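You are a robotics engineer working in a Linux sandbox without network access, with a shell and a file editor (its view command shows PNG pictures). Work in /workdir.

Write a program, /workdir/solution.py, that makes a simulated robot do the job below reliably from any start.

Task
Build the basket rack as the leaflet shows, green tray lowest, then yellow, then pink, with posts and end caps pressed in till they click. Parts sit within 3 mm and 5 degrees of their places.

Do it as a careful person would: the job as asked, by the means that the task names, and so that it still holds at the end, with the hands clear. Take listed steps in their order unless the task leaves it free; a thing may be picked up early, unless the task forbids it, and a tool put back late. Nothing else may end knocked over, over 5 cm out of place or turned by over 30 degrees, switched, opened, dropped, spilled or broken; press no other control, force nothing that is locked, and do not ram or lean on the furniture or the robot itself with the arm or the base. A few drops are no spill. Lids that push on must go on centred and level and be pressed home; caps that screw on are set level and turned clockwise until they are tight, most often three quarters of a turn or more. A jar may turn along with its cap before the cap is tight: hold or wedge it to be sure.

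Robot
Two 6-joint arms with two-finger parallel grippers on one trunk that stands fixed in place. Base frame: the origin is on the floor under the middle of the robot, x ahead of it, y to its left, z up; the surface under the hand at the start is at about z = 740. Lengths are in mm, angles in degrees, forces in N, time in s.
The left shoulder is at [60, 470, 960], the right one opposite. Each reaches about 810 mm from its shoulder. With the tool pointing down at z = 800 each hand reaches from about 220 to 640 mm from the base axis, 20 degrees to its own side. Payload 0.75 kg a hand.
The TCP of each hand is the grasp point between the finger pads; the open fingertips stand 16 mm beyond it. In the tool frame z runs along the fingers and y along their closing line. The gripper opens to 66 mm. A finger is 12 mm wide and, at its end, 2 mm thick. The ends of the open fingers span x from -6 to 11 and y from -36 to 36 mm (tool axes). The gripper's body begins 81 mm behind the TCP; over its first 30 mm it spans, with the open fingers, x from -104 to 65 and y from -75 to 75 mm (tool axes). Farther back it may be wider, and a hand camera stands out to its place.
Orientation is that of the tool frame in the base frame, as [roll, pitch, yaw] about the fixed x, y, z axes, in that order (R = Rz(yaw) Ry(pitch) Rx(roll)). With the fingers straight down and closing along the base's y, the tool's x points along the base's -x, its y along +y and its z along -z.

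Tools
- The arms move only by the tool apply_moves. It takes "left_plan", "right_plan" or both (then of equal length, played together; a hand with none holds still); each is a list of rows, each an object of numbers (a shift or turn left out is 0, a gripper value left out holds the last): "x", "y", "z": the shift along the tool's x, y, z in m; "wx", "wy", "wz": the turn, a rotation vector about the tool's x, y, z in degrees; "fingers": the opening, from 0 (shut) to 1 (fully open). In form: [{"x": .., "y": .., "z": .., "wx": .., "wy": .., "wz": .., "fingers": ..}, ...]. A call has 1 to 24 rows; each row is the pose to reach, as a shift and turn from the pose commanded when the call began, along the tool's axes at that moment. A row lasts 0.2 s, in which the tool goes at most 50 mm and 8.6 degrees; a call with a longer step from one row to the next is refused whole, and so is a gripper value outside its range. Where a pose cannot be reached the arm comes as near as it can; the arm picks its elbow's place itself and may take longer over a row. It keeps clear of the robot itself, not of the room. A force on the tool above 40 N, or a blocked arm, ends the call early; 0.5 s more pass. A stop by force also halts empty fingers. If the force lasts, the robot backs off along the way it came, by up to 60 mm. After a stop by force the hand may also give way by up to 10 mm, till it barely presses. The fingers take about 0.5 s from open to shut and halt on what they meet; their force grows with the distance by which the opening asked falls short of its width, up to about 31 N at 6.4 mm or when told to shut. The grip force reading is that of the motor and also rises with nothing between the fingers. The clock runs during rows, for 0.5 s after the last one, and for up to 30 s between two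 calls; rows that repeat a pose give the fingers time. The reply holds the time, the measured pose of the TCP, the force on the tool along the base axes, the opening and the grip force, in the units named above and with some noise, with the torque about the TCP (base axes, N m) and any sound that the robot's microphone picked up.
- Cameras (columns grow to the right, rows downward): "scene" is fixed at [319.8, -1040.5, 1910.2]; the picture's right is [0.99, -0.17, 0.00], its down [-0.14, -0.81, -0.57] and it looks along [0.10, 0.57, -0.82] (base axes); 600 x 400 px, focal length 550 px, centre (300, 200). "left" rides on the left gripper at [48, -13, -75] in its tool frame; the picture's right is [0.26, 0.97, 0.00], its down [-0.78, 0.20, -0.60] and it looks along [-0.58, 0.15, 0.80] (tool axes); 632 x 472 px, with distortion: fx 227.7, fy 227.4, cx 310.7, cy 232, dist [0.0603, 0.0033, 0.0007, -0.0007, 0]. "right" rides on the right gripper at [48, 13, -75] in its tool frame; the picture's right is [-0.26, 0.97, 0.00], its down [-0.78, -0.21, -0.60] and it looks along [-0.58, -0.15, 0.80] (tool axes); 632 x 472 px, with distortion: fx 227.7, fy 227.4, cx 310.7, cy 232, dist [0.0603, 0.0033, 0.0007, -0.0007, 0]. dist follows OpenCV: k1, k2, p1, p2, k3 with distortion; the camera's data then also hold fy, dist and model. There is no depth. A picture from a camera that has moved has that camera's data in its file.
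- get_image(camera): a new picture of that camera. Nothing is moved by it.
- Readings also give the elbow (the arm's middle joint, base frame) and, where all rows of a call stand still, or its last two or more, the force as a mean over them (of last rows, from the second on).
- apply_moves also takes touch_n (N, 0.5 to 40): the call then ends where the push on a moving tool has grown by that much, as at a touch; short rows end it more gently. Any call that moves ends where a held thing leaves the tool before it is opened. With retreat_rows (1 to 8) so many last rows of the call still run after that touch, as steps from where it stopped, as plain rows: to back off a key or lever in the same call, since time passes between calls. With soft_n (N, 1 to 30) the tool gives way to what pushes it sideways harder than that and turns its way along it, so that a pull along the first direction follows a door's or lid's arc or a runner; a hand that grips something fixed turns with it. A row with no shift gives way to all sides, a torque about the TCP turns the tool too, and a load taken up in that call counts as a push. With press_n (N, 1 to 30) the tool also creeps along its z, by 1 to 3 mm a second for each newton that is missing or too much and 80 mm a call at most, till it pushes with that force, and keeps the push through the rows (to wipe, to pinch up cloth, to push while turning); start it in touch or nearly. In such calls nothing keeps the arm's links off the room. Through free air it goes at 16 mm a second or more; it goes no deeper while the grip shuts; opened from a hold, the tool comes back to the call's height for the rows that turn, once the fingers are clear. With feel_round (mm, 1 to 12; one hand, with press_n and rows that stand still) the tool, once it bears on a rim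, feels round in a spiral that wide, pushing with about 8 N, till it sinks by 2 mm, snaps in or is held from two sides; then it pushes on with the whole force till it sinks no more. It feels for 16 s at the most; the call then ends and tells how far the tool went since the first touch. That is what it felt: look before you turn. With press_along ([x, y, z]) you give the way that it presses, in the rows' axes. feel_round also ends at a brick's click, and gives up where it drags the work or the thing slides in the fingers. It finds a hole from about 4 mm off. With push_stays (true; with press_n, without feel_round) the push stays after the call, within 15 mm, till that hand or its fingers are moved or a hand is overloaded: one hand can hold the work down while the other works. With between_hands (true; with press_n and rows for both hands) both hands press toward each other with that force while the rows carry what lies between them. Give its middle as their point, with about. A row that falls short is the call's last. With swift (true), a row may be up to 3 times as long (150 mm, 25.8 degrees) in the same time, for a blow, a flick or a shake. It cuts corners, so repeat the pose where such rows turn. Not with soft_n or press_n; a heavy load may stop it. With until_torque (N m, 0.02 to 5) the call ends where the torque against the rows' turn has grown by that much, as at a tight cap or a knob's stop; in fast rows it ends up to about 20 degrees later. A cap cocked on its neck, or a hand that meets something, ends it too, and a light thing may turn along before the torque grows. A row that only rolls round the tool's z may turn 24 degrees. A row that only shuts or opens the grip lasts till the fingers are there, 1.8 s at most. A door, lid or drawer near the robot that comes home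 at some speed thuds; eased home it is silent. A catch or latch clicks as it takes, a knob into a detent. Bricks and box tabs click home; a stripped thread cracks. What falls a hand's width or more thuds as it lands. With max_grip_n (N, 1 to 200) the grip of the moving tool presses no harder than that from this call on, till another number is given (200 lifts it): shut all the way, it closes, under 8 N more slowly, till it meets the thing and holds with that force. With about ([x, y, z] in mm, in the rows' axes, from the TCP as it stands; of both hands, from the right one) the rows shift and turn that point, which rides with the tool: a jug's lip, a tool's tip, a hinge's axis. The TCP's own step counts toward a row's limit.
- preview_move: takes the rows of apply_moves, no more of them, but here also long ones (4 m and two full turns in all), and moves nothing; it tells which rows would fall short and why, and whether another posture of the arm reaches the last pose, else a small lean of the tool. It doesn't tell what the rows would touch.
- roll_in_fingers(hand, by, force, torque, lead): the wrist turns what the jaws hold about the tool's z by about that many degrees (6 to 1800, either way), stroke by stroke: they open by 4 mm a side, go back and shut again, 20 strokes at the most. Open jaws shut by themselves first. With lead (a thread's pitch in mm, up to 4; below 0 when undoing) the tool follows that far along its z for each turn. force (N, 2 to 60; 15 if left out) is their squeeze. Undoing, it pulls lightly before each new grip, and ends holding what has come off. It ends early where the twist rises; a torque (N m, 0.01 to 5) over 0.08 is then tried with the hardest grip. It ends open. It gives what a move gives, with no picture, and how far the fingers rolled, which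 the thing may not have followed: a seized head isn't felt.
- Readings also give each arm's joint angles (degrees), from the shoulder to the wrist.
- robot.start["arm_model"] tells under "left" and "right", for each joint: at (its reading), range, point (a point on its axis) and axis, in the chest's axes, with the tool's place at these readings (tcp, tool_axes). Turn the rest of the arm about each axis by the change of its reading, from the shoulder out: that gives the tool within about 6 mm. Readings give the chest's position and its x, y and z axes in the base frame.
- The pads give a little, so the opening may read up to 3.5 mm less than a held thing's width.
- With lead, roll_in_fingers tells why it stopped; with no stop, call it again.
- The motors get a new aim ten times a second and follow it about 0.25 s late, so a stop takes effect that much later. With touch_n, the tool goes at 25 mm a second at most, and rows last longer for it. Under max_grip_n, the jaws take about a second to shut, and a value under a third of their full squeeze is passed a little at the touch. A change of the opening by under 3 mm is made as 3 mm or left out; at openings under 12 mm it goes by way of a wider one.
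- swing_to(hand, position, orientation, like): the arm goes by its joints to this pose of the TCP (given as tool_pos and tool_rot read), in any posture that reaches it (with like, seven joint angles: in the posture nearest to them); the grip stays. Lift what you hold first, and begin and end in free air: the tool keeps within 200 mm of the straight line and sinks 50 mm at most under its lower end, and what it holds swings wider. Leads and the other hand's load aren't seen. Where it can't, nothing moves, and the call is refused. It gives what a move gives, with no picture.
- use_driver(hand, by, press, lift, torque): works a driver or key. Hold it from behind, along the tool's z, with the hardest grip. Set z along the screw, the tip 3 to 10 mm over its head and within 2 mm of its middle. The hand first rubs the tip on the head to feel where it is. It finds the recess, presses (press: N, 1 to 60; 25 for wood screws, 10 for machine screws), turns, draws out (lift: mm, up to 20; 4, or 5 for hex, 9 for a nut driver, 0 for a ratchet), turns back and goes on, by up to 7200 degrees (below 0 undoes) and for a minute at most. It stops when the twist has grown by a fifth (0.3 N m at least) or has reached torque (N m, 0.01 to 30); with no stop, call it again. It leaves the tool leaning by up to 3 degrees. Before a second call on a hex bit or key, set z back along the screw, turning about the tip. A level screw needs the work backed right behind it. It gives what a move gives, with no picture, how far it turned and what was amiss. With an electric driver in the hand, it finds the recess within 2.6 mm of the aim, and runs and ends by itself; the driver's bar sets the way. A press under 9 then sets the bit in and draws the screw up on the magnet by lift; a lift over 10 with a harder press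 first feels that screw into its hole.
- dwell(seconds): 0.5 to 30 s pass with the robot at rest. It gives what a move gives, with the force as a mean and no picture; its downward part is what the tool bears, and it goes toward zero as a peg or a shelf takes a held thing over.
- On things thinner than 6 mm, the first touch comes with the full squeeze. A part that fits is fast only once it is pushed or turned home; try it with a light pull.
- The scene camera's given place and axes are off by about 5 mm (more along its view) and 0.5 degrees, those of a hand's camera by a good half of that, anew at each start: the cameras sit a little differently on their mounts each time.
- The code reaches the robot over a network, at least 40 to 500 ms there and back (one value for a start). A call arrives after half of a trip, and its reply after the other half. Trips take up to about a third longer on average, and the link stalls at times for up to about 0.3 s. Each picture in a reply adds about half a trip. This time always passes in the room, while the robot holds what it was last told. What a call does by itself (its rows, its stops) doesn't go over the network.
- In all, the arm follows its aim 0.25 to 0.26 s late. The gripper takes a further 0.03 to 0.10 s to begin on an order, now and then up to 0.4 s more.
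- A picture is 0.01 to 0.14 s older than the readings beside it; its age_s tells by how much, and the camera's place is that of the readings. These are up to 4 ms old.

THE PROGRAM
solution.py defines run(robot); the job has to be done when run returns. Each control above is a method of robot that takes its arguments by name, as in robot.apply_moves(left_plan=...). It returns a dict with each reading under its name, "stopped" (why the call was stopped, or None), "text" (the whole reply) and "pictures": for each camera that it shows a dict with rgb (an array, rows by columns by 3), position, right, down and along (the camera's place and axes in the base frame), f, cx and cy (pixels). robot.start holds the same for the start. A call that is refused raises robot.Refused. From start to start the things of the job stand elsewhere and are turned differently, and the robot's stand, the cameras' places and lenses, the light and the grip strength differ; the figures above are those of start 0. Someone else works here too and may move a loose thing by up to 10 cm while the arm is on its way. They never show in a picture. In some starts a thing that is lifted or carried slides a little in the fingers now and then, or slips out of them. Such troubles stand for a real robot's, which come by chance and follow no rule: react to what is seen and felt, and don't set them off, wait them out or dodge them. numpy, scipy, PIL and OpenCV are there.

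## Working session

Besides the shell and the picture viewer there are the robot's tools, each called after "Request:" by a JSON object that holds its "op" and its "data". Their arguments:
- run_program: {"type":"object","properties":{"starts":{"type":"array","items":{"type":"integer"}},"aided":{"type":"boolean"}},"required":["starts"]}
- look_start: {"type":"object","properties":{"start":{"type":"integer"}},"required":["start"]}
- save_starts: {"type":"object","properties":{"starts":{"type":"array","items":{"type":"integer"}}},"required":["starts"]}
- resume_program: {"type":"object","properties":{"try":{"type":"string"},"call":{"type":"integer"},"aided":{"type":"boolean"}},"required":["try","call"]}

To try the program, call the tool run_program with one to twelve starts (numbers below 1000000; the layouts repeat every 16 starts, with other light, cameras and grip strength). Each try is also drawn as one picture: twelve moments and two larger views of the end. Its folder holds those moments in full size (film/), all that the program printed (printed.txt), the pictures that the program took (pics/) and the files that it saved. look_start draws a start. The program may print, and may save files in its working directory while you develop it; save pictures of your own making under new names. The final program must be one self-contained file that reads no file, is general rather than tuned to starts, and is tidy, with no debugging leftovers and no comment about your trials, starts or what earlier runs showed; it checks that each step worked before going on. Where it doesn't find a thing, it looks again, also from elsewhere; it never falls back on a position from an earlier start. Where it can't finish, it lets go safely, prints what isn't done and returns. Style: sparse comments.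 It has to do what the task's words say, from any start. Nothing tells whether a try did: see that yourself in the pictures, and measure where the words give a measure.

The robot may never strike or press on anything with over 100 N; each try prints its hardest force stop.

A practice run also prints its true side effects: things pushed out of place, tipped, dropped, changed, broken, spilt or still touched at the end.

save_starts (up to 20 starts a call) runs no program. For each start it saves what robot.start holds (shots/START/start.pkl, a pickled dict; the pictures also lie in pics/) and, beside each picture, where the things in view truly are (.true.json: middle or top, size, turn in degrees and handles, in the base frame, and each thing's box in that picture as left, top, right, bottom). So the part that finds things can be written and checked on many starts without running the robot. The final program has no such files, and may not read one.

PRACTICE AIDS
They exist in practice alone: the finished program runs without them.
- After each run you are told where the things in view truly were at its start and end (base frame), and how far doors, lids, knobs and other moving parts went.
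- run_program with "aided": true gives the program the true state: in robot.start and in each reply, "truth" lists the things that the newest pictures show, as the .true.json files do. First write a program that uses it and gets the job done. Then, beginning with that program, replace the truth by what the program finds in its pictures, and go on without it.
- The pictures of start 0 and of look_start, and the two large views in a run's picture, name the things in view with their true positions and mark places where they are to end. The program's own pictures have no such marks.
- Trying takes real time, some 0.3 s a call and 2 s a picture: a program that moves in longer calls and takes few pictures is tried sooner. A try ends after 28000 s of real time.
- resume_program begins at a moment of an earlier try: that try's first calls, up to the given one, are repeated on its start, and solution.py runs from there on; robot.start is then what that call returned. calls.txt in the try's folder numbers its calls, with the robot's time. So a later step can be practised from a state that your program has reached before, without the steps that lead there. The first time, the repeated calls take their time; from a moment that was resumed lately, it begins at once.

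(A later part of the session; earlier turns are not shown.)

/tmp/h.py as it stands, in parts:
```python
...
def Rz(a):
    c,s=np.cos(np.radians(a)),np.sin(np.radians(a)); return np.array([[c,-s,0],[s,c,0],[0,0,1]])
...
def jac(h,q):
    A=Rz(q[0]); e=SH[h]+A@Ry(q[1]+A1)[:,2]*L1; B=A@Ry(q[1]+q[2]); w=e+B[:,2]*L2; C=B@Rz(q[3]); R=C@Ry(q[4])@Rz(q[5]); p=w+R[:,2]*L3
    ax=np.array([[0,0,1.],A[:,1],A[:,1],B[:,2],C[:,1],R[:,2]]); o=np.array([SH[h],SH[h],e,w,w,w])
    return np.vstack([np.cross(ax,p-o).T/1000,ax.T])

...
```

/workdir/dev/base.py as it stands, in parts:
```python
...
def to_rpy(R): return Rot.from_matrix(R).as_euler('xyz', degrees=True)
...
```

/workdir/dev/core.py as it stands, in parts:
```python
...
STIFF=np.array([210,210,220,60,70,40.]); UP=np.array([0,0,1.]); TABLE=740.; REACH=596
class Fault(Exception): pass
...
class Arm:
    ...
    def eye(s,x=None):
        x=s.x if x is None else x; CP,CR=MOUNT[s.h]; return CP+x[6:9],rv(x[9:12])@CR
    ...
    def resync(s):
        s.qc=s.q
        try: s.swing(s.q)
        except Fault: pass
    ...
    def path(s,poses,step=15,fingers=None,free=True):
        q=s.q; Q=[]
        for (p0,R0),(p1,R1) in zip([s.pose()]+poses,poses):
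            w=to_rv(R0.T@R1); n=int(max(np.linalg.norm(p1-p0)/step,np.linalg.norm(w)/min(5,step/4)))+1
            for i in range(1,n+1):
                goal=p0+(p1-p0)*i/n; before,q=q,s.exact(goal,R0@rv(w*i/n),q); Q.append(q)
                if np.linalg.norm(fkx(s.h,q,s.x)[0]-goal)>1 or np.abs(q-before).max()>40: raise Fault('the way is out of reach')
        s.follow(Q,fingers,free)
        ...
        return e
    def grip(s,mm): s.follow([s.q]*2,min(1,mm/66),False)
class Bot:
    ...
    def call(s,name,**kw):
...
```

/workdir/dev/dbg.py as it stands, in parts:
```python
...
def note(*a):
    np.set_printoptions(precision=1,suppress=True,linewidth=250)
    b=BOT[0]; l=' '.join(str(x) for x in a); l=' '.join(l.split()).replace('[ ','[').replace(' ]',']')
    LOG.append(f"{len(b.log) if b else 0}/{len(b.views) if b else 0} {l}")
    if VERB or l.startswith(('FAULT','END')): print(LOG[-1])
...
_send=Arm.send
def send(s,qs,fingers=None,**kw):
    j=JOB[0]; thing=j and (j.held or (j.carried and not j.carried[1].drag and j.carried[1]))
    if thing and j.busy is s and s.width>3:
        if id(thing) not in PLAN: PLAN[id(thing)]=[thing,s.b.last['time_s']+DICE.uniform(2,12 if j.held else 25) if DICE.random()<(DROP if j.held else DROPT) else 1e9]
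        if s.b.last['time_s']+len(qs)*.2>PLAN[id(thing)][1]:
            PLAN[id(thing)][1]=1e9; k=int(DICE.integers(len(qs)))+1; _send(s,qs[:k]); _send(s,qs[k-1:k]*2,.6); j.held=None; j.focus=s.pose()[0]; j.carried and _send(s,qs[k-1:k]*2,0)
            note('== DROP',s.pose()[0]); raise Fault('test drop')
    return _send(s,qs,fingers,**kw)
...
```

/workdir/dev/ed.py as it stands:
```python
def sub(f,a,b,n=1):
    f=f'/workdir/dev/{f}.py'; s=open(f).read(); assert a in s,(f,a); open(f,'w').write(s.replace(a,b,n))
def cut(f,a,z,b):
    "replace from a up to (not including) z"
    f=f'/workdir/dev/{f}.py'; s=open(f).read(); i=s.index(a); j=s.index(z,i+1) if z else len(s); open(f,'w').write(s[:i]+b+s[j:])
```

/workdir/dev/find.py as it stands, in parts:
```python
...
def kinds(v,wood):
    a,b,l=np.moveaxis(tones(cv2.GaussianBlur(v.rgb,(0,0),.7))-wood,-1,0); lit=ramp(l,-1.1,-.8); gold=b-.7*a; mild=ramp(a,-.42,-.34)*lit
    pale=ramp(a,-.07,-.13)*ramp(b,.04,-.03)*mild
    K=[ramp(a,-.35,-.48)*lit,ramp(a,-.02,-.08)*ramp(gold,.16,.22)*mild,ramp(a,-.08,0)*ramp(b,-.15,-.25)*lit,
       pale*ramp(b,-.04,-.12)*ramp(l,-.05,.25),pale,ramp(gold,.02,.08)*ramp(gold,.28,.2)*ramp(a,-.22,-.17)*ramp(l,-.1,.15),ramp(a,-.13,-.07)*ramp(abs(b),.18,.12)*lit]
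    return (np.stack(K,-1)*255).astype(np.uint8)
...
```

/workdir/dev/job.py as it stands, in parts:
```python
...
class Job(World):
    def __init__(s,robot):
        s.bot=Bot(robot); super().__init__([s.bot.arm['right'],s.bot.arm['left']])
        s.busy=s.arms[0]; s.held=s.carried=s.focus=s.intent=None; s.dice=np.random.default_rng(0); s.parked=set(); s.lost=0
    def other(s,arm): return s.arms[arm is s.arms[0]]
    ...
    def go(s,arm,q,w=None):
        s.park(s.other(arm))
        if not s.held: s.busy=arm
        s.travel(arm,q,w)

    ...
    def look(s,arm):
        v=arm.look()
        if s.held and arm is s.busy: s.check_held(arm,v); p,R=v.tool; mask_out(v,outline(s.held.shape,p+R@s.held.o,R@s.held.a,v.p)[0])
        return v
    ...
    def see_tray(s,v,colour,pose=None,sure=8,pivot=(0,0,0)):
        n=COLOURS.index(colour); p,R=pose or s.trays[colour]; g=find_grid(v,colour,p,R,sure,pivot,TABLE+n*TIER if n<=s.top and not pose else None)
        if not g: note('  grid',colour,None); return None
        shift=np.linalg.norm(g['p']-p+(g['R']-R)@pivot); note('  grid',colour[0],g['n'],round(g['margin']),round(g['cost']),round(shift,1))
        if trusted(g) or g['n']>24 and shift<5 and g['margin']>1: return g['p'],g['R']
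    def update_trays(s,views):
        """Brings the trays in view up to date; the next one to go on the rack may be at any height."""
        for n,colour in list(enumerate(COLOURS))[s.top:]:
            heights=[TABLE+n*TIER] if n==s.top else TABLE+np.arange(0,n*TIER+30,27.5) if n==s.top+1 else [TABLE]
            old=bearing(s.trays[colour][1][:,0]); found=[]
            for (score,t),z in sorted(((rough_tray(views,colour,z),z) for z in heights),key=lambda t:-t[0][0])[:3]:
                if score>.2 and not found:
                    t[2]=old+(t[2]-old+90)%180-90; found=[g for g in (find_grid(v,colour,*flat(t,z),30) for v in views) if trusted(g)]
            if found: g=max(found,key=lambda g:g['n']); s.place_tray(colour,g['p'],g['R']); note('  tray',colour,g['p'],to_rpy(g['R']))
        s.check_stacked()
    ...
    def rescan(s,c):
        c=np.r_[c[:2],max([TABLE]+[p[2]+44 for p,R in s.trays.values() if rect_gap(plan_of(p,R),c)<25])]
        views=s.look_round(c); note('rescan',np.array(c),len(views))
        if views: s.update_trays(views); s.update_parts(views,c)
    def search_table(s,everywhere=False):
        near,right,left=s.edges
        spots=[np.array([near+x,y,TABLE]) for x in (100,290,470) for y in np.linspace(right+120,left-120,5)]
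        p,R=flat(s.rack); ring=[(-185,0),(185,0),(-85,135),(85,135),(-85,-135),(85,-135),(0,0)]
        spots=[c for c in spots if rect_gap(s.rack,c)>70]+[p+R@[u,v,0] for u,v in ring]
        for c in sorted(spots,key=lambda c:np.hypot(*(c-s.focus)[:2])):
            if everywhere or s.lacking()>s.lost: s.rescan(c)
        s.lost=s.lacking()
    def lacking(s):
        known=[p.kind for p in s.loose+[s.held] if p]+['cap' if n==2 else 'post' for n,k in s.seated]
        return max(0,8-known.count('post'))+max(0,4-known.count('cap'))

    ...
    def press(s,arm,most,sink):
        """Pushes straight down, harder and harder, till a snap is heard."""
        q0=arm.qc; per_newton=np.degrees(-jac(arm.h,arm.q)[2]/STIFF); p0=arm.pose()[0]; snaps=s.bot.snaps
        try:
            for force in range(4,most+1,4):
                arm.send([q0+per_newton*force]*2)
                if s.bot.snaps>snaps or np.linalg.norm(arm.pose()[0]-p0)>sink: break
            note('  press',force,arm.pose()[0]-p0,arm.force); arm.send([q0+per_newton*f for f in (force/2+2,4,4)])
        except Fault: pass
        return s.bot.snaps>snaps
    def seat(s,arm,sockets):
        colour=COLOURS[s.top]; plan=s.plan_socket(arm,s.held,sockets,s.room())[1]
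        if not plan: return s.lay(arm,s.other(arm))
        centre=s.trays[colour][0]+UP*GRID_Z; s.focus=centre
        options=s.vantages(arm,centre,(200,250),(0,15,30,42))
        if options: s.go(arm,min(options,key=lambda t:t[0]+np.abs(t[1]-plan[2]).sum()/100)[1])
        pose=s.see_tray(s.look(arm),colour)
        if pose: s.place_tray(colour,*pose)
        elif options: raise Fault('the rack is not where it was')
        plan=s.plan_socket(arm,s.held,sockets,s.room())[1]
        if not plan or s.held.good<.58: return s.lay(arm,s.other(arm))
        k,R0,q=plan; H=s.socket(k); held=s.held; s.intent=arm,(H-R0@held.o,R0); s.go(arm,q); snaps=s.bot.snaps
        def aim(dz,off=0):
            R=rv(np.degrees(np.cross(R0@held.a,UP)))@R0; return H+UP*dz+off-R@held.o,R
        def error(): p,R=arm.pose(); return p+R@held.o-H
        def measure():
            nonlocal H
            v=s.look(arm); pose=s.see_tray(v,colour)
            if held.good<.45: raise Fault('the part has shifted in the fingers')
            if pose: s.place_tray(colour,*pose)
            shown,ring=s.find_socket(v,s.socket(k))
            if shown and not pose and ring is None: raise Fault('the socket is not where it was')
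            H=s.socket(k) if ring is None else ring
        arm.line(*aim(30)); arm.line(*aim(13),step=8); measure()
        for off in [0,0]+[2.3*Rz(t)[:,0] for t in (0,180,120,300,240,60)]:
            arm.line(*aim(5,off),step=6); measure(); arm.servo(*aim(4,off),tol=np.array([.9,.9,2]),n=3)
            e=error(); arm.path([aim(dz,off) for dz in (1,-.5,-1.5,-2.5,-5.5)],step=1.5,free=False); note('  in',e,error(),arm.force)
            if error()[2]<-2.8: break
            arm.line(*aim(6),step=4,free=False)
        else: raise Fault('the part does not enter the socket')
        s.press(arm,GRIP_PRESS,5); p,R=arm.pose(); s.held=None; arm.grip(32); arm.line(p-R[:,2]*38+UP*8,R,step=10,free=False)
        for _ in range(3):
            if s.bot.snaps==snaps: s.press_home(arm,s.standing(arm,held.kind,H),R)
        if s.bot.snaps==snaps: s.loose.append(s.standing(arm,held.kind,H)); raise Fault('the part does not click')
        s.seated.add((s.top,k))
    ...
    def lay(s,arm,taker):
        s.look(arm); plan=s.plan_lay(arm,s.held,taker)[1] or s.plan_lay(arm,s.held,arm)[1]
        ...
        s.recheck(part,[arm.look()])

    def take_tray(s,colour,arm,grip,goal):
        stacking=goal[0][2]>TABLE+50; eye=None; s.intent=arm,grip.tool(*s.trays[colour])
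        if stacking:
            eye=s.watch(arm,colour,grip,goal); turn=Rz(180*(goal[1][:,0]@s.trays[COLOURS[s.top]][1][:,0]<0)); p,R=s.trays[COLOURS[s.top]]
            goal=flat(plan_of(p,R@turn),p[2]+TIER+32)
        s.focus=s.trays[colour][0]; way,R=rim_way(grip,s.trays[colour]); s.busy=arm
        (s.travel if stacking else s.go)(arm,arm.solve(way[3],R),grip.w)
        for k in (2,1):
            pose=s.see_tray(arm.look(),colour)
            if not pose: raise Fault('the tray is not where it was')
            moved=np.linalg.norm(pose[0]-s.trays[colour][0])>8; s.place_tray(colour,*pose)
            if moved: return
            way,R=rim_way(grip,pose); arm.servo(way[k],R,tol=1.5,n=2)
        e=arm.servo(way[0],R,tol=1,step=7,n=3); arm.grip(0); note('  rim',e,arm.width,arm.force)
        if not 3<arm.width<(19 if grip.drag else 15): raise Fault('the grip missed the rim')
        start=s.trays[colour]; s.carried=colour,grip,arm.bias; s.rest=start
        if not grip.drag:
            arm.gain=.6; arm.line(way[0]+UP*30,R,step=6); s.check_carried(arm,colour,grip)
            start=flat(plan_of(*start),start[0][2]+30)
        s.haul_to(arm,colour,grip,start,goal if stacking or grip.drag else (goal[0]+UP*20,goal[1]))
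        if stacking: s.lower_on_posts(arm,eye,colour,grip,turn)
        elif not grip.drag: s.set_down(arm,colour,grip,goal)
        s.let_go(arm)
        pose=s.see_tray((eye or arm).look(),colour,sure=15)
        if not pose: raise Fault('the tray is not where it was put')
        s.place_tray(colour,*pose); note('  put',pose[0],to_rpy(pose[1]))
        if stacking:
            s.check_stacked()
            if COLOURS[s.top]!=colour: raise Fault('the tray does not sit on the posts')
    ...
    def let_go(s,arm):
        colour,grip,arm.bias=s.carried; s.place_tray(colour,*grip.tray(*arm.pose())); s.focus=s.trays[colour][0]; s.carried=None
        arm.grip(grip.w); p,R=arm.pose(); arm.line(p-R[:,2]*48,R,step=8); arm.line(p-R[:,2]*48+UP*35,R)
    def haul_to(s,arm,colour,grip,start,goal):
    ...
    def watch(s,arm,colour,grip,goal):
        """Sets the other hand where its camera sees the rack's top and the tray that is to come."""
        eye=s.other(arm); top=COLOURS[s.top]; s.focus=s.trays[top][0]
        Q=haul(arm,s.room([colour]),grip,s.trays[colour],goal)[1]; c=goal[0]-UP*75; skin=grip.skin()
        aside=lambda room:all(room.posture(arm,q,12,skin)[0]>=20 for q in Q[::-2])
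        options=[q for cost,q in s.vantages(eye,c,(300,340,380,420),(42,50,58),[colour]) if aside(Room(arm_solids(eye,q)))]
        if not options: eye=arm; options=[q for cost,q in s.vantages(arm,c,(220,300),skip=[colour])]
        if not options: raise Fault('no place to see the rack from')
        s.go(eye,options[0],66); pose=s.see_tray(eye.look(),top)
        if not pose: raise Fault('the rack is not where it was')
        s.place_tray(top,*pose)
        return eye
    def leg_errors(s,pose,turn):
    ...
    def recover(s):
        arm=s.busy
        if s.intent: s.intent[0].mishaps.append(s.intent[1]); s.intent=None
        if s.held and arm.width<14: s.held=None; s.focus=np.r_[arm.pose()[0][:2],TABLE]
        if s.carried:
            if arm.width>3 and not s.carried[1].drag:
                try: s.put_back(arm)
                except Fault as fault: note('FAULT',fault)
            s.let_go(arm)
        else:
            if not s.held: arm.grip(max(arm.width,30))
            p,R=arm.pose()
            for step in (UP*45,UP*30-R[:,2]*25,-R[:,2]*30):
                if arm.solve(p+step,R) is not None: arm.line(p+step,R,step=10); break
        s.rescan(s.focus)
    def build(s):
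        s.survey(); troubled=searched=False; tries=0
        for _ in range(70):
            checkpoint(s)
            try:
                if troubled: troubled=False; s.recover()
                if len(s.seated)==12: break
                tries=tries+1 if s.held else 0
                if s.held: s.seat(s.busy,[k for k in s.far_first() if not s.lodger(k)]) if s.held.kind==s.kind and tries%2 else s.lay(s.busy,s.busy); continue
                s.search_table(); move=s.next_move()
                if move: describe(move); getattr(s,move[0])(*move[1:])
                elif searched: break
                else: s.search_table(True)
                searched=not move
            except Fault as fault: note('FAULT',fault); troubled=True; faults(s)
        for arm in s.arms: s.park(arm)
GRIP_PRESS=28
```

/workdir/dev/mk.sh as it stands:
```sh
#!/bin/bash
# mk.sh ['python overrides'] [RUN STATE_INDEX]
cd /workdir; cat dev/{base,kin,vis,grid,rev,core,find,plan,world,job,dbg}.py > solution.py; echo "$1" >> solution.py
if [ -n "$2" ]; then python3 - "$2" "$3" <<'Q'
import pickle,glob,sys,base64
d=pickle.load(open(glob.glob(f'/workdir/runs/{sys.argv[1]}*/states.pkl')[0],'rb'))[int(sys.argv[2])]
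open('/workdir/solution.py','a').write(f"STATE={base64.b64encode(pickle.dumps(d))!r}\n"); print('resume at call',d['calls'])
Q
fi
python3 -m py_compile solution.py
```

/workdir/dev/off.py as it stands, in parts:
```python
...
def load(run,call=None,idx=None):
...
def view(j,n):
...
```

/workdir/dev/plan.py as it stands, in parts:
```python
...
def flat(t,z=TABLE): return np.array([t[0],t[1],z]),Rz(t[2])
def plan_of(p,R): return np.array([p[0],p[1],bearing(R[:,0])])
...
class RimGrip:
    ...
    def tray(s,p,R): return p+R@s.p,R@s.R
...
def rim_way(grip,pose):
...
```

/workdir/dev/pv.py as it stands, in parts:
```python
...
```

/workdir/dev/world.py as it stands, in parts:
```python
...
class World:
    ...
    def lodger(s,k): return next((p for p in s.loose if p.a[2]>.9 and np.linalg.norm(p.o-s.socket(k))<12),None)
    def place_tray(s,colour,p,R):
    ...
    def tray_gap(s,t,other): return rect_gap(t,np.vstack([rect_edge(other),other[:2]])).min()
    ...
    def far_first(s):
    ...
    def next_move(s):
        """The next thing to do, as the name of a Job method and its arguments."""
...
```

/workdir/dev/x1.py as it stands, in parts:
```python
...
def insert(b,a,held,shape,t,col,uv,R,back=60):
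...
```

```bash
cd /workdir && python3 - <<'E'
import sys; sys.path.insert(0,'dev')
from ed import *
# trays that are not where they were
sub('job',"s.parked=set(); s.lost=0","s.parked=set(); s.lost=0; s.strayed=set()")
sub('job',"""            if found: g=max(found,key=lambda g:g['n']); s.place_tray(colour,g['p'],g['R']);""","""            if found: g=max(found,key=lambda g:g['n']); s.place_tray(colour,g['p'],g['R']); s.strayed.discard(colour);""")
sub('job',"""    def update_trays(s,views):""","""    def confirm_tray(s,v,colour,sure=8):
        pose=s.see_tray(v,colour,sure=sure)
        if not pose: s.strayed.add(colour); raise Fault(f'the {colour} tray is not where it was')
        s.place_tray(colour,*pose)
    def update_trays(s,views):""")
sub('job',"""        for c in sorted(spots,key=lambda c:np.hypot(*(c-s.focus)[:2])):
            if everywhere or s.lacking()>s.lost: s.rescan(c)""","""        beside=[s.trays[colour][0]+Rz(t)[:,0]*100 for colour in s.strayed for t in (180,60,300,120,240,0)]
        for c in beside+sorted(spots,key=lambda c:np.hypot(*(c-s.focus)[:2])):
            if everywhere or s.strayed or s.lacking()>s.lost: s.rescan(c)""")
sub('job',"""        pose=s.see_tray(s.look(arm),colour)
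        if pose: s.place_tray(colour,*pose)
        elif options: raise Fault('the rack is not where it was')
""","""        v=s.look(arm)
        if options: s.confirm_tray(v,colour)
""")
sub('job',"""            pose=s.see_tray(arm.look(),colour)
            if not pose: raise Fault('the tray is not where it was')
            moved=np.linalg.norm(pose[0]-s.trays[colour][0])>8; s.place_tray(colour,*pose)
            if moved: return
            way,R=rim_way(grip,pose);""","""            before=s.trays[colour][0]; s.confirm_tray(arm.look(),colour)
            if np.linalg.norm(s.trays[colour][0]-before)>8: return
            way,R=rim_way(grip,s.trays[colour]);""")
sub('job',"""        pose=s.see_tray((eye or arm).look(),colour,sure=15)
        if not pose: raise Fault('the tray is not where it was put')
        s.place_tray(colour,*pose); note('  put',pose[0],to_rpy(pose[1]))
""","""        s.confirm_tray((eye or arm).look(),colour,15); note('  put',s.trays[colour][0],to_rpy(s.trays[colour][1]))
""")
sub('job',"""        s.go(eye,options[0],66); pose=s.see_tray(eye.look(),top)
        if not pose: raise Fault('the rack is not where it was')
        s.place_tray(top,*pose)
""","""        s.go(eye,options[0],66); s.confirm_tray(eye.look(),top)
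""")
sub('job',"""        colour,grip,arm.bias=s.carried; s.place_tray(colour,*grip.tray(*arm.pose())); s.focus=s.trays[colour][0]; s.carried=None
""","""        colour,grip,arm.bias=s.carried; pose=grip.tray(*arm.pose()); s.carried=None
        if arm.width<3 and not grip.drag and s.tray_gap(s.rack,plan_of(*pose))>0: pose=flat(plan_of(*pose))
        s.place_tray(colour,*pose); s.focus=pose[0]
""")
sub('job',"""        if s.carried:
            if arm.width>3 and""","""        if s.carried:
            s.strayed.add(s.carried[0])
            if arm.width>3 and""")
sub('job',"""                tries=tries+1 if s.held else 0
                if s.held: s.seat(s.busy,[k for k in s.far_first() if not s.lodger(k)]) if s.held.kind==s.kind and tries%2 else s.lay(s.busy,s.busy); continue
                s.search_table(); move=s.next_move()
""","""                s.search_table(); tries=tries+1 if s.held else 0
                if s.held: s.seat(s.busy,[k for k in s.far_first() if not s.lodger(k)]) if s.held.kind==s.kind and tries%2 else s.lay(s.busy,s.busy); continue
                move=not s.strayed and s.next_move()
""")
# rubbing
sub('core',"""    def grip(s,mm):""","""    def lean(s,forces,q0):
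        \"\"\"Pushes with these forces in turn, on top of the command q0.\"\"\"
        give=np.degrees(jac(s.h,s.q)[:3]/STIFF); s.send([q0+np.dot(f,give) for f in forces])
    def grip(s,mm):""")
sub('job',"""        q0=arm.qc; per_newton=np.degrees(-jac(arm.h,arm.q)[2]/STIFF); p0""","""        q0=arm.qc; p0""")
sub('job',"arm.send([q0+per_newton*force]*2)","arm.lean([-UP*force]*2,q0)")
sub('job',"arm.send([q0+per_newton*f for f in (force/2+2,4,4)])","arm.lean([-UP*f for f in (force/2+2,4,4)],q0)")
sub('job',"""            if error()[2]<-2.8: break
""","""            if -2.8<=error()[2]<2.5: s.rub(arm); note('  rub',error(),arm.force)
            if error()[2]<-2.8: break
""")
sub('job',"""        s.press(arm,GRIP_PRESS,5); p,R""","""        if s.bot.snaps==snaps: s.press(arm,GRIP_PRESS,5)
        p,R""")
sub('job',"""    def seat(s,arm,sockets):""","""    def rub(s,arm):
        \"\"\"Leans on a held part that stands on its socket's rim and stirs it, so that its chamfer can draw it in.\"\"\"
        side=3 if s.held.kind=='cap' else 1.5
        arm.lean([-UP*3]+[Rz(t)[:,0]*side-UP*6 for t in range(0,720,60)]+[-UP*6,-UP*2],arm.qc)
    def seat(s,arm,sockets):""")
sub('job',"for off in [0,0]+","for off in [MISS(),0]+")
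sub('job',"GRIP_PRESS=28","GRIP_PRESS=28; MISS=lambda:0")
sub('dbg',"DICE.uniform(2,12 if j.held else 25)","DICE.uniform(2,12 if j.held else 7)")
sub('dbg',"_send(s,qs[k-1:k]*2,.6); j.held=None; j.focus=s.pose()[0]; j.carried and _send(s,qs[k-1:k]*2,0)","_send(s,qs[k-1:k]*2,.6 if j.held else 1); j.held=None; j.focus=s.pose()[0]; j.carried and j.bot.last.__setitem__(s.h+'_gripper_width',0)")
E
cat > /tmp/ov.py <<'E'
MAXF=12; DROPT=.4; MISS=lambda:2.2*Rz(DICE.uniform(0,360))[:,0]
_rub=Job.rub
def feel(s,arm):
    if DICE.random()<.5: note('  own'); return _rub(s,arm)
    note('  feel'); r=s.bot.call('apply_moves',**{arm.h+'_plan':[dict(x=0.)]*2},press_n=9,feel_round=4,press_along=(arm.pose()[1].T@-UP).tolist())
    note('  felt',arm.force,arm.pose()[0]); arm.resync(); note('  synced',arm.force,arm.pose()[0])
Job.rub=feel
E
dev/mk.sh "$(cat /tmp/ov.py)"
```

```text
(no output)
```

Request:
{"op": "run_program", "data": {"starts": [19,18,21,22], "aided": true}}

```text
start 19: the program ran to its end; ended at 957 s after 502 calls; force stops 0; side effects: none; picture: runs/032_start19/film.png
truly, at the start (base frame, mm): basket tray middle [577.0, -162.0, 762.0], turned -89.0 degrees; basket tray middle [703.0, 163.0, 762.0], turned -100.0 degrees; basket tray middle [577.0, -464.0, 762.0], turned -88.0 degrees; rack post middle [412.0, 72.0, 786.0], turned -90.0 degrees; rack post middle [412.0, 17.0, 786.0], turned -90.0 degrees; rack post middle [370.0, -75.0, 751.0], turned 71.0 degrees; rack post middle [414.0, -154.0, 751.0], turned -110.0 degrees; rack post middle [461.0, -189.0, 751.0], turned 68.0 degrees; rack post middle [412.0, -283.0, 786.0], turned -90.0 degrees; rack post middle [412.0, -338.0, 786.0], turned -90.0 degrees; rack post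 middle [347.0, -376.0, 751.0], turned 108.0 degrees; end cap middle [413.0, 175.0, 750.0], turned -111.0 degrees; end cap middle [385.0, 125.0, 750.0], turned 23.0 degrees; end cap middle [515.0, -657.0, 750.0], turned -62.0 degrees; end cap middle [332.0, -593.0, 750.0], turned 164.0 degrees
truly, at the end (base frame, mm): basket tray middle [592.0, 8.0, 762.0], turned -77.0 degrees; basket tray middle [593.0, 8.0, 872.0], turned -77.0 degrees; basket tray middle [577.0, -464.0, 762.0], turned -88.0 degrees; rack post middle [780.0, 92.0, 751.0], turned -5.0 degrees; rack post middle [636.0, 148.0, 820.0], turned -83.0 degrees; rack post middle [636.0, 147.0, 930.0], turned 90.0 degrees; rack post middle [693.0, -99.0, 930.0], turned 171.0 degrees; rack post middle [548.0, -131.0, 820.0], turned 176.0 degrees; rack post middle [692.0, -98.0, 820.0], turned -168.0 degrees; end cap middle [413.0, 175.0, 750.0], turned -111.0 degrees; end cap middle [385.0, 125.0, 750.0], turned 23.0 degrees; end cap middle [515.0, -657.0, 750.0], turned -62.0 degrees; end cap middle [332.0, -593.0, 750.0], turned 164.0 degrees
140/39 FAULT the part has left its socket
502/147 END seated 7 top 1 faults 1 t 957.3 cpu 92

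start 18: the program ran to its end; ended at 1148 s after 719 calls; force stops 0; side effects: none; picture: runs/032_start18/film.png
truly, at the start (base frame, mm): basket tray middle [592.0, -204.0, 762.0], turned -94.0 degrees; basket tray middle [585.0, 152.0, 762.0], turned -85.0 degrees; basket tray middle [621.0, -520.0, 762.0], turned 5.0 degrees; rack post middle [412.0, 72.0, 786.0], turned -90.0 degrees; rack post middle [412.0, 17.0, 786.0], turned -90.0 degrees; rack post middle [412.0, -38.0, 786.0], turned -90.0 degrees; rack post middle [423.0, -162.0, 751.0], turned -175.0 degrees; rack post middle [452.0, -232.0, 751.0], turned -83.0 degrees; rack post middle [412.0, -283.0, 786.0], turned -90.0 degrees; rack post middle [412.0, -338.0, 786.0], turned -90.0 degrees; rack post middle [337.0, -310.0, 751.0], turned 81.0 degrees; end cap middle [339.0, 76.0, 750.0], turned 170.0 degrees; end cap middle [508.0, -26.0, 750.0], turned -120.0 degrees; end cap middle [438.0, -453.0, 750.0], turned -109.0 degrees; end cap middle [385.0, -510.0, 750.0], turned -43.0 degrees
truly, at the end (base frame, mm): basket tray middle [559.0, -269.0, 762.0], turned -91.0 degrees; basket tray middle [559.0, -269.0, 872.0], turned -91.0 degrees; basket tray middle [559.0, -268.0, 982.0], turned 88.0 degrees; rack post middle [636.0, -144.0, 820.0], turned -145.0 degrees; rack post middle [488.0, -141.0, 820.0], turned -93.0 degrees; rack post middle [630.0, -397.0, 930.0], turned -142.0 degrees; rack post middle [482.0, -393.0, 930.0], turned -148.0 degrees; rack post middle [636.0, -144.0, 930.0], turned -120.0 degrees; rack post middle [483.0, -394.0, 820.0], turned -106.0 degrees; rack post middle [630.0, -397.0, 820.0], turned 177.0 degrees; rack post middle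 [489.0, -141.0, 930.0], turned 179.0 degrees; end cap middle [482.0, -392.0, 1008.0], turned 93.0 degrees; end cap middle [636.0, -144.0, 1008.0], turned -29.0 degrees; end cap middle [489.0, -140.0, 1008.0], turned 165.0 degrees; end cap middle [630.0, -396.0, 1008.0], turned -104.0 degrees
71/26 FAULT stopped in row 5 (right hand): the held thing left the tool; the commanded pose is now the measured one
249/66 FAULT the tray is not in the hand
268/71 FAULT the green tray is not where it was
308/81 FAULT test drop
368/101 FAULT the yellow tray is not where it was
419/113 FAULT the yellow tray is not where it was
428/117 FAULT the yellow tray is not where it was
436/121 FAULT no place to lay the part
445/125 FAULT the yellow tray is not where it was
453/129 FAULT no place to lay the part
486/137 FAULT the part is not where it was
719/189 END seated 12 top 2 faults 11 t 1148.1 cpu 97

start 21: the program ran to its end; ended at 1328 s after 659 calls; force stops 0; side effects: none; picture: runs/032_start21/film.png
truly, at the start (base frame, mm): basket tray middle [594.0, -180.0, 762.0], turned -90.0 degrees; basket tray middle [598.0, 138.0, 762.0], turned -92.0 degrees; basket tray middle [583.0, -493.0, 762.0], turned -89.0 degrees; rack post middle [412.0, 72.0, 786.0], turned -90.0 degrees; rack post middle [412.0, 17.0, 786.0], turned -90.0 degrees; rack post middle [412.0, -38.0, 786.0], turned -90.0 degrees; rack post middle [410.0, -172.0, 750.0], turned 54.0 degrees; rack post middle [412.0, -228.0, 786.0], turned -90.0 degrees; rack post middle [412.0, -283.0, 786.0], turned -90.0 degrees; rack post middle [412.0, -338.0, 786.0], turned -90.0 degrees; rack post middle [436.0, -444.0, 751.0], turned -117.0 degrees; end cap middle [333.0, 197.0, 750.0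], turned -82.0 degrees; end cap middle [348.0, -31.0, 750.0], turned 169.0 degrees; end cap middle [373.0, -488.0, 750.0], turned -173.0 degrees; end cap middle [449.0, -603.0, 750.0], turned 84.0 degrees
truly, at the end (base frame, mm): basket tray middle [572.0, -27.0, 762.0], turned -91.0 degrees; basket tray middle [572.0, -27.0, 872.0], turned -91.0 degrees; basket tray middle [571.0, -27.0, 982.0], turned -91.0 degrees; rack post middle [500.0, 100.0, 820.0], turned -93.0 degrees; rack post middle [648.0, 98.0, 930.0], turned -60.0 degrees; rack post middle [500.0, 100.0, 930.0], turned 17.0 degrees; rack post middle [644.0, -155.0, 930.0], turned -34.0 degrees; rack post middle [496.0, -152.0, 820.0], turned -104.0 degrees; rack post middle [644.0, -154.0, 820.0], turned 177.0 degrees; rack post middle [496.0, -152.0, 930.0], turned -97.0 degrees; end cap middle [647.0, 98.0, 1008.0], turned 3.0 degrees; end cap middle [500.0, 100.0, 1008.0], turned 168.0 degrees; end cap middle [495.0, -152.0, 1008.0], turned 97.0 degrees; end cap middle [643.0, -155.0, 1008.0], turned -155.0 degrees
251/66 FAULT the yellow tray is not where it was
280/74 FAULT the socket is not where it was
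396/99 FAULT test drop
411/103 FAULT the yellow tray is not where it was
659/169 END seated 12 top 2 faults 4 t 1327.7 cpu 72

start 22: the program ran to its end; ended at 1342 s after 698 calls; force stops 0; side effects: none; picture: runs/032_start22/film.png
truly, at the start (base frame, mm): basket tray middle [580.0, -165.0, 762.0], turned -88.0 degrees; basket tray middle [568.0, 170.0, 762.0], turned -87.0 degrees; basket tray middle [599.0, -487.0, 762.0], turned -95.0 degrees; rack post middle [360.0, 156.0, 751.0], turned -144.0 degrees; rack post middle [412.0, 17.0, 786.0], turned -90.0 degrees; rack post middle [412.0, -38.0, 786.0], turned -90.0 degrees; rack post middle [403.0, -137.0, 750.0], turned -103.0 degrees; rack post middle [452.0, -213.0, 751.0], turned 92.0 degrees; rack post middle [412.0, -283.0, 786.0], turned -90.0 degrees; rack post middle [412.0, -338.0, 786.0], turned -90.0 degrees; rack post middle [460.0, -517.0, 751.0], turned 72.0 degrees; end cap middle [435.0, 260.0, 750.0], turned -91.0 degrees; end cap middle [447.0, 146.0, 750.0], turned -99.0 degrees; end cap middle [337.0, -333.0, 750.0], turned -175.0 degrees; end cap middle [392.0, -574.0, 750.0], turned -48.0 degrees
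truly, at the end (base frame, mm): basket tray middle [562.0, -4.0, 762.0], turned -89.0 degrees; basket tray middle [562.0, -4.0, 872.0], turned -89.0 degrees; basket tray middle [599.0, -487.0, 762.0], turned -95.0 degrees; rack post middle [634.0, 123.0, 930.0], turned 121.0 degrees; rack post middle [699.0, 68.0, 751.0], turned -137.0 degrees; rack post middle [635.0, 123.0, 820.0], turned -145.0 degrees; rack post middle [638.0, -129.0, 820.0], turned -101.0 degrees; rack post middle [487.0, 121.0, 930.0], turned -130.0 degrees; rack post middle [637.0, -130.0, 930.0], turned -139.0 degrees; rack post middle [490.0, -131.0, 820.0], turned -102.0 degrees; end cap middle [337.0, -333.0, 750.0], turned -175.0 degrees; end cap middle [392.0, -574.0, 750.0], turned -48.0 degrees
108/31 FAULT the part has left its socket
343/107 FAULT the socket is not where it was
698/208 END seated 7 top 1 faults 2 t 1342.0 cpu 147
```

```bash
cd /workdir && for s in 18 19 21 22; do echo "# $s"; grep -E "== fetch|^\S+ (in|own|feel|rub|TEXT|press|FAULT|stands)" runs/032_start$s/notes.txt | sed -E 's/^[0-9]+\/[0-9]+ //; s/== fetch (.)[a-z]+ ([a-z]+).*/\n\1 \2/; s/^in \[[^]]*\] (\[[^]]*\]).*/in\1/; s/^rub (\[[^]]*\]).*/\1/; s/^press ([0-9]+).*/p\1/; s/TEXT heard: //; s/TEXT //' | cut -c1-60 | tr '\n' ' ' | sed -E 's/ ([lr] (post|cap))/\n\1/g' | cut -c1-330; echo; done
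```

```text
# 18
stopped in row 5 (right hand): the held thing left the tool; FAULT stopped in row 5 (right hand): the held thing left the 
r post in[1.1 -2. 0.7] own [3.5 -1.6 0.7] in[-0.8 0.1 -4.6] snap p12 
l post in[0.1 -2.1 -5.8] snap p16 
l post in[3.7 -3.8 0.2] own [3.7 -3.7 0.2] in[-0. -0.1 -5.5] snap p12 
r post in[1. 0.8 -0.6] own [1.3 1.3 -0.7] in[-0. 0.7 -5.6] snap p20 FAULT the tray is not in the hand FAULT the green tray is not where it was FAULT test drop FAULT the yellow tray is not where it was 
r post in[4.2 1.4 0.8] own [5.2 2.6 0.5] in[1.2 1.7 -0.6] own snap [1.3 1.1 -6.3] 
r post FAULT the yellow tray is not where it was FAULT the yellow tray is not where it was FAULT no place to lay the part FAULT the yellow tray is not where it was FAULT no place to lay the part in[5.2 2.1 0.4] feel the right tool went since the first touch: [-2.3, -3.4, -5.7 stopped in row 2 (right hand): it sank and bears agai
r post FAULT the part is not where it was 
r post in[3.4 -3.6 -0.6] own [3.5 -3.8 -0.7] in[0.1 -0.2 -5.5] snap p12 
r post in[1.4 -1.4 -3.5] snap p12 
r cap in[2. 3.9 1.3] own [2.1 4.1 1.] in[0.8 0.8 -4.7] snap p12 
r cap in[3.7 3.6 0.7] feel the right tool went since the first touch: [-5.2, -2.5, -5.7 stopped in row 2 (right hand): it sank and bears again, or i [-1.4 1.3 -5.2] snap p12 
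r cap in[3.8 2.5 0.6] own snap [3. 2. -6.2] 
r cap in[3.6 -1.6 0.6] own [3.4 -1.6 0.6] in[-0.2 0.5 -4.6] snap p12 

# 19

r post in[1. 3.2 -4.1] snap p16 
l post in[3. -0.3 -1.8] feel the left tool went since the first touch: [3.5, -3.5, -8.0] [7.7 -4.1 -11.2] p12 stands [-0.1 -0. -7.] [-1.5 0.9] 0.17 FAULT the part has left its socket 
l post in[3. 1.1 -3.6] snap p12 
r post in[2.6 3.1 0.5] feel the right tool went since the first touch: [-0.4, -0.3, -1.5 [3.2 2.5 -0.8] in[0.1 -0.8 -5.2] snap p16 
r post in[0.1 3.7 0.9] feel the right tool went since the first touch: [0.6, 0.5, -0.6] [3.1 7.4 0.3] in[1.2 0. -4.8] snap p16 
r post in[-1.2 -0.1 -4.2] snap p16 
l post in[-1. 0.4 0.3] own [0.1 0.3 0.1] in[0.1 0.2 -5.4] snap p16 
r post in[3.1 -0. -4.7] snap p12 

# 21

r post in[0.8 0.9 -4.8] snap p8 
l post in[3.6 -0.3 -0.7] feel the left tool went since the first touch: [1.6, -1.3, -2.4] [6.5 -4. -8.2] snap p16 
l post in[1.8 0.1 -5.7] snap p12 
r post in[0.8 1.7 -5.8] snap p12 
r post in[0.3 1.1 -5.9] snap p12 
l post FAULT the yellow tray is not where it was in[-0.7 0.9 -1.3] own [0.1 -0.2 -1.7] in[3.5 -0.4 -0.9] feel the left tool went since the first touch: [-2.8, -0.6, -0.7] [1.5 -2.6 -1.6] FAULT the socket is not where it was 
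l post in[-2.2 1.2 -5.3] snap p12 
r post in[2.5 0.6 -5.2] snap p12 
r post in[2.7 2.3 0.4] feel the right tool went since the first touch: [-0.5, 5.2, -6.4] stopped in row 2 (right hand): it sank and bears again, or i [2.2 8.3 -5.7] p28 snap FAULT test drop FAULT the yellow tray is not where it was 
l cap in[-0.2 -0.7 -5.1] snap p12 
r cap in[4.7 -1.3 0.7] own [3.6 -1. 0.8] in[-0.6 0.6 -1.4] own [-2.9 -1.1 -4.8] snap p16 
l cap 
l cap in[0.4 -1.4 -0.7] own [1.4 -1.6 -0.9] in[1.1 -0.1 -5.3] snap p16 
r cap in[2.4 -1.7 -0.3] own [2.8 -2.2 -0.3] in[1.4 0.3 -4.] snap p20 

# 22

l post in[1.8 2.8 -2.1] feel the left tool went since the first touch: [-0.7, -0.7, -1.4] [2.2 1.6 -3.3] p28 stands [0.1 0.1 -5.4] [0.5 1.] 0.13 FAULT the part has left its socket 
l post in[-1. -2.5 -0.4] feel the left tool went since the first touch: [4.1, 5.8, -1.7] [4.4 1.6 -2.] in[2.7 -2.1 2.1] own [3. -2.3 2.] in[4. -2.3 2.6] in[-1.6 -0.7 -1.6] feel the left tool went since the first touch: [3.3, -0.2, -6.3] stopped in row 2 (left hand): it sank and bears again, or is [3. -2.7 -7.8] p28 stands [0.4 0
r post FAULT the socket is not where it was in[5.5 1.4 0.8] feel the right tool went since the first touch: [-3.4, 0.3, -1.1] [4.2 3.6 0.2] in[0.2 -0.1 -4.9] snap p12 
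r post in[2.3 -0.5 0.3] own [3.5 1.7 0.2] in[-0.6 -0.3 -5.6] snap p16 
r post in[-1.9 1.5 0.2] feel the right tool went since the first touch: [-0.6, 9.1, -6.1] stopped in row 2 (right hand): it sank and bears again, or i [-1.6 11.6 -5.3] snap p28 
r post in[4. 1.9 0.] own [4.5 1.9 -0.2] in[0.2 0.8 -4.9] snap p20 
l post in[2. -2.8 -0.4] own [2.6 -2.7 -0.4] in[0.2 -0.6 -5.3] snap p16 
r post in[-0. 2.9 0.2] feel the right tool went since the first touch: [-1.4, -2.5, -7.0 snap stopped in row 2 (right hand): it sank and bears again, or i [-0.9 1.3 -6.8] 
```

```bash
cd /workdir && awk -F/ '($1>=56 && $1<=92)||($1>=232 && $1<=330)||($1>=355 && $1<=372)||($1>=410 && $1<=462)' runs/032_start18/notes.txt | grep -v -E "socket|legs| held " | cut -c1-120; awk -F/ '($1>=244 && $1<=285)' runs/032_start21/notes.txt | cut -c1-120
```

```text
57/23 part [-0.2 -0.1 0.1] 0.81
59/24 part [-0.1 -0.2 0.4] 0.84
64/24 grip [-0.5 0.2 0.8] 20.4 6.0
79/29 rescan [438.5 -675.6 740.] 3
79/29 tray pink [624. -517.4 740.1] [-0.1 -0. 5.6]
79/29 parts 8 4
79/29 == tray green right drag [-132.7 40. 44.2] [580. -10. 740.]
81/30 grid g 133 41 0 0.4
84/31 grid g 102 17 0 0.2
89/31 rim [-0.7 -0.2 -0.3] 15.9 [-2.9 -0.5 -0.4]
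89/31 haul 0.0
233/60 part [0.2 -1.6 0.] 0.97
233/60 == tray yellow left [134.7 -0. 44.2] [572.3 -11.2 882.3]
235/61 grid g 119 31 0 2.4
237/62 grid y 92 18 8 0.3
240/63 grid y 84 13 6 0.2
244/63 rim [-0.8 0.8 -0.2] 8.7 [3. -0.7 -0.7]
246/64 grid y 73 21 4 1.3
246/64 carried [-0.4 -0.8 0.1]
246/64 haul 0.0
248/65 grid green None
248/65 grid yellow None
249/66 grid yellow None
249/66 FAULT the tray is not in the hand
250/66 haul 0.0
253/67 grid y 22 2 90 18.2
253/67 grid y 73 18 14 11.6
253/67 carried [0.2 -3.5 -0.4]
265/70 rescan [586. 289.4 784.3] 3
265/70 tray yellow [625. 220.5 739.8] [0.1 -0. 90.]
265/70 parts 4 4
265/70 == tray yellow left [134.7 -0. 44.2] [571.2 -13.4 882.3]
268/71 grid green None
268/71 FAULT the green tray is not where it was
278/74 rescan [571.2 -13.4 783.7] 3
278/74 tray green [560.8 -268.6 740.2] [-0. -0. 90.8]
278/74 tray yellow [625.2 220.5 739.6] [-0. -0. 90.]
278/74 parts 4 4
278/74 == tray yellow left drag [0. 82.5 26.] [550.2 130.5 740.]
281/75 grid y 111 13 32 0.4
283/76 grid y 97 13 31 0.4
286/76 rim [-0.7 -0.7 -0.9] 13.8 [-1.3 -0.1 -0.2]
286/76 haul 0.0
291/77 grid y 114 10 23 6.0
291/77 put [555.9 136.8 740.2] [0.1 0. 92.2]
291/77 == tray yellow right [-134.7 0. 44.2] [560.8 -268.6 882.3]
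294/78 grid g 123 23 0 0.8
296/79 grid y 54 12 3 0.7
299/80 grid y 58 8 5 0.6
304/80 rim [0.1 0.5 -0.2] 8.6 [1.1 0.4 0.1]
306/81 grid y 48 13 4 1.3
306/81 carried [0.1 -0.2 0.]
306/81 haul 0.8
308/81 == DROP [576.5 -11. 920.7]
308/81 FAULT test drop
318/84 rescan [557.6 116.4 784.] 3
318/84 tray green [560.7 -269.1 739.8] [-0.1 0. 90.8]
318/84 tray yellow [555.3 90.7 739.9] [0.1 -0.1 83.1]
318/84 parts 4 4
318/84 == tray yellow left drag [132.7 -0. 44.2] [555.3 150.7 740.]
320/85 grid y 110 14 5 0.5
322/86 grid y 94 11 2 0.2
327/86 rim [-0.1 0.3 -0.9] 13.5 [-1.4 0.6 0.5]
327/86 haul 0.0
355/95 grid green None
355/95 grid y 45 5 3 4.4
357/96 grid green None
357/96 grid y 45 4 5 5.4
358/97 grid y 44 8 2 0.5
360/98 grid green None
360/98 grid y 42 5 3 1.1
362/99 grid green None
362/99 grid y 41 6 3 1.0
364/100 grid green None
364/100 grid y 41 5 3 0.7
368/101 grid y 41 1 3 13.9
368/101 FAULT the yellow tray is not where it was
410/111 part [-0.5 0.1 -1.5] 0.94
412/112 part [0.1 -0.2 -0.2] 0.93
415/112 grip [0.1 0.9 0.7] 19.4 -0.4
419/113 grid y 89 1 29 1.1
419/113 FAULT the yellow tray is not where it was
426/116 rescan [561.4 -268.2 894.5] 3
426/116 tray yellow [562. -267.7 850.] [-0. -0. 90.6]
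426/116 tray pink [623.8 -517.3 740.2] [0.1 -0. 5.6]
426/116 parts 2 4
428/117 grid y 86 1 30 13.6
428/117 FAULT the yellow tray is not where it was
435/120 rescan [562. -267.7 894.] 3
435/120 tray yellow [562.4 -267.7 850.] [-0.2 0.1 90.6]
435/120 tray pink [623.6 -517.3 740.] [0.1 -0. 5.7]
435/120 parts 2 4
436/121 FAULT no place to lay the part
443/124 rescan [562. -267.7 894.] 3
443/124 tray yellow [561.9 -268. 849.7] [-0.1 0. 90.5]
443/124 tray pink [624. -517.2 740.1] [0.1 -0. 5.6]
443/124 parts 2 4
445/125 grid y 89 4 25 13.5
445/125 FAULT the yellow tray is not where it was
452/128 rescan [561.9 -268. 893.7] 3
452/128 tray yellow [561.9 -267.8 850.4] [0. -0. 90.5]
452/128 tray pink [624. -517. 740.5] [0.2 -0.1 5.6]
452/128 parts 2 4
453/129 FAULT no place to lay the part
460/132 rescan [561.9 -268. 894.4] 3
460/132 tray yellow [562.4 -267.7 850.4] [-0.2 0.1 90.6]
460/132 tray pink [623.9 -517.1 740.6] [0.1 -0.1 5.7]
460/132 parts 3 4
462/133 grid y 89 19 10 0.3
248/65 grip [0.1 0.1 1.1] 19.5 20
251/66 held [-1.4 0.1 2.8] 0.9 0.91 0.9
251/66 grid y 94 1 28 12.9
251/66 FAULT the yellow tray is not where it was
254/67 held [0. 0. -0.1] 0.5 0.91 0.93
256/68 held [0.1 -0.1 -0.1] 0.5 0.91 0.97
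258/69 held [-0.1 0.5 2.2] 1.2 0.84 0.81
258/69 rescan [566.3 -16.3 894.1] 3
258/69 tray yellow [566.5 -16.2 849.7] [-0.3 0. 93.2]
258/69 socket 2 0.28 0.98
258/69 parts 2 4
260/70 held [0.2 -0.1 -0.1] 0.4 0.76 0.84
260/70 grid y 104 9 8 0.7
264/71 held [-0. -0.1 0.] 0.3 0.89 0.85
264/71 grid y 46 4 18 12.9
264/71 ring [-0.2 0.1 0.] 0.95 40
266/72 held [0. -0.1 -0.] 0.1 0.91 0.85
266/72 grid y 50 5 17 13.0
266/72 ring [-0.1 -0.4 0.] 0.71 21
269/72 in [-2.4 -0.1 4.1] [-0.7 0.9 -1.3] [-2.8 2.6 3.5]
269/72 own
270/72 rub [0.1 -0.2 -1.7] [-2.8 2.3 7.7]
273/73 held [0.7 -0.1 -1.4] 1.1 0.87 0.83
273/73 grid y 48 6 16 13.1
273/73 ring [1.2 0.2 0.] 0.34 25
275/73 in [-0.4 -0.5 3.7] [3.5 -0.4 -0.9] [2.7 -1.9 7.]
275/73 feel
275/73 TEXT the left tool went since the first touch: [-2.8, -0.6, -0.7]
276/73 felt [-1.3 -0.7 8.2] [643.5 115.8 966.7]
277/73 synced [-1.7 0.9 -0.4] [643.3 115.7 966.9]
277/73 rub [1.5 -2.6 -1.6] [-1.7 0.9 -0.4]
280/74 held [0.8 -0.1 -3.4] 2.4 0.91 0.85
280/74 grid y 30 4 14 13.7
280/74 ring [-0.1 0. -0.] 0.13 35
280/74 FAULT the socket is not where it was
283/75 held [-0.1 0.1 0.1] 0.2 0.87 0.9
285/76 held [0.1 -0.1 -0.3] 0.8 0.95 0.98
```

```bash
cd /workdir && python3 dev/pv.py 032_start18 64 65 66 113 && cp v/a.png v/b.png && cat > /tmp/a.py <<'E'
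import sys; sys.path.insert(0,'dev')
from off import *
ims=[]
for r,c,n in (('032_start21',251,66),('032_start21',264,71),('032_start18',419,113),('032_start18',368,101)):
    j=load(r,c); v=view(j,n); im=v.rgb.copy(); own=v.kinds[...,1]>128; im[own]=im[own]//2+[0,0,127]; ims.append(im)
cv2.imwrite('v/a.png',np.vstack([np.hstack(ims[:2]),np.hstack(ims[2:])])[...,::-1])
E
python3 /tmp/a.py
```

```text
(no output)
```

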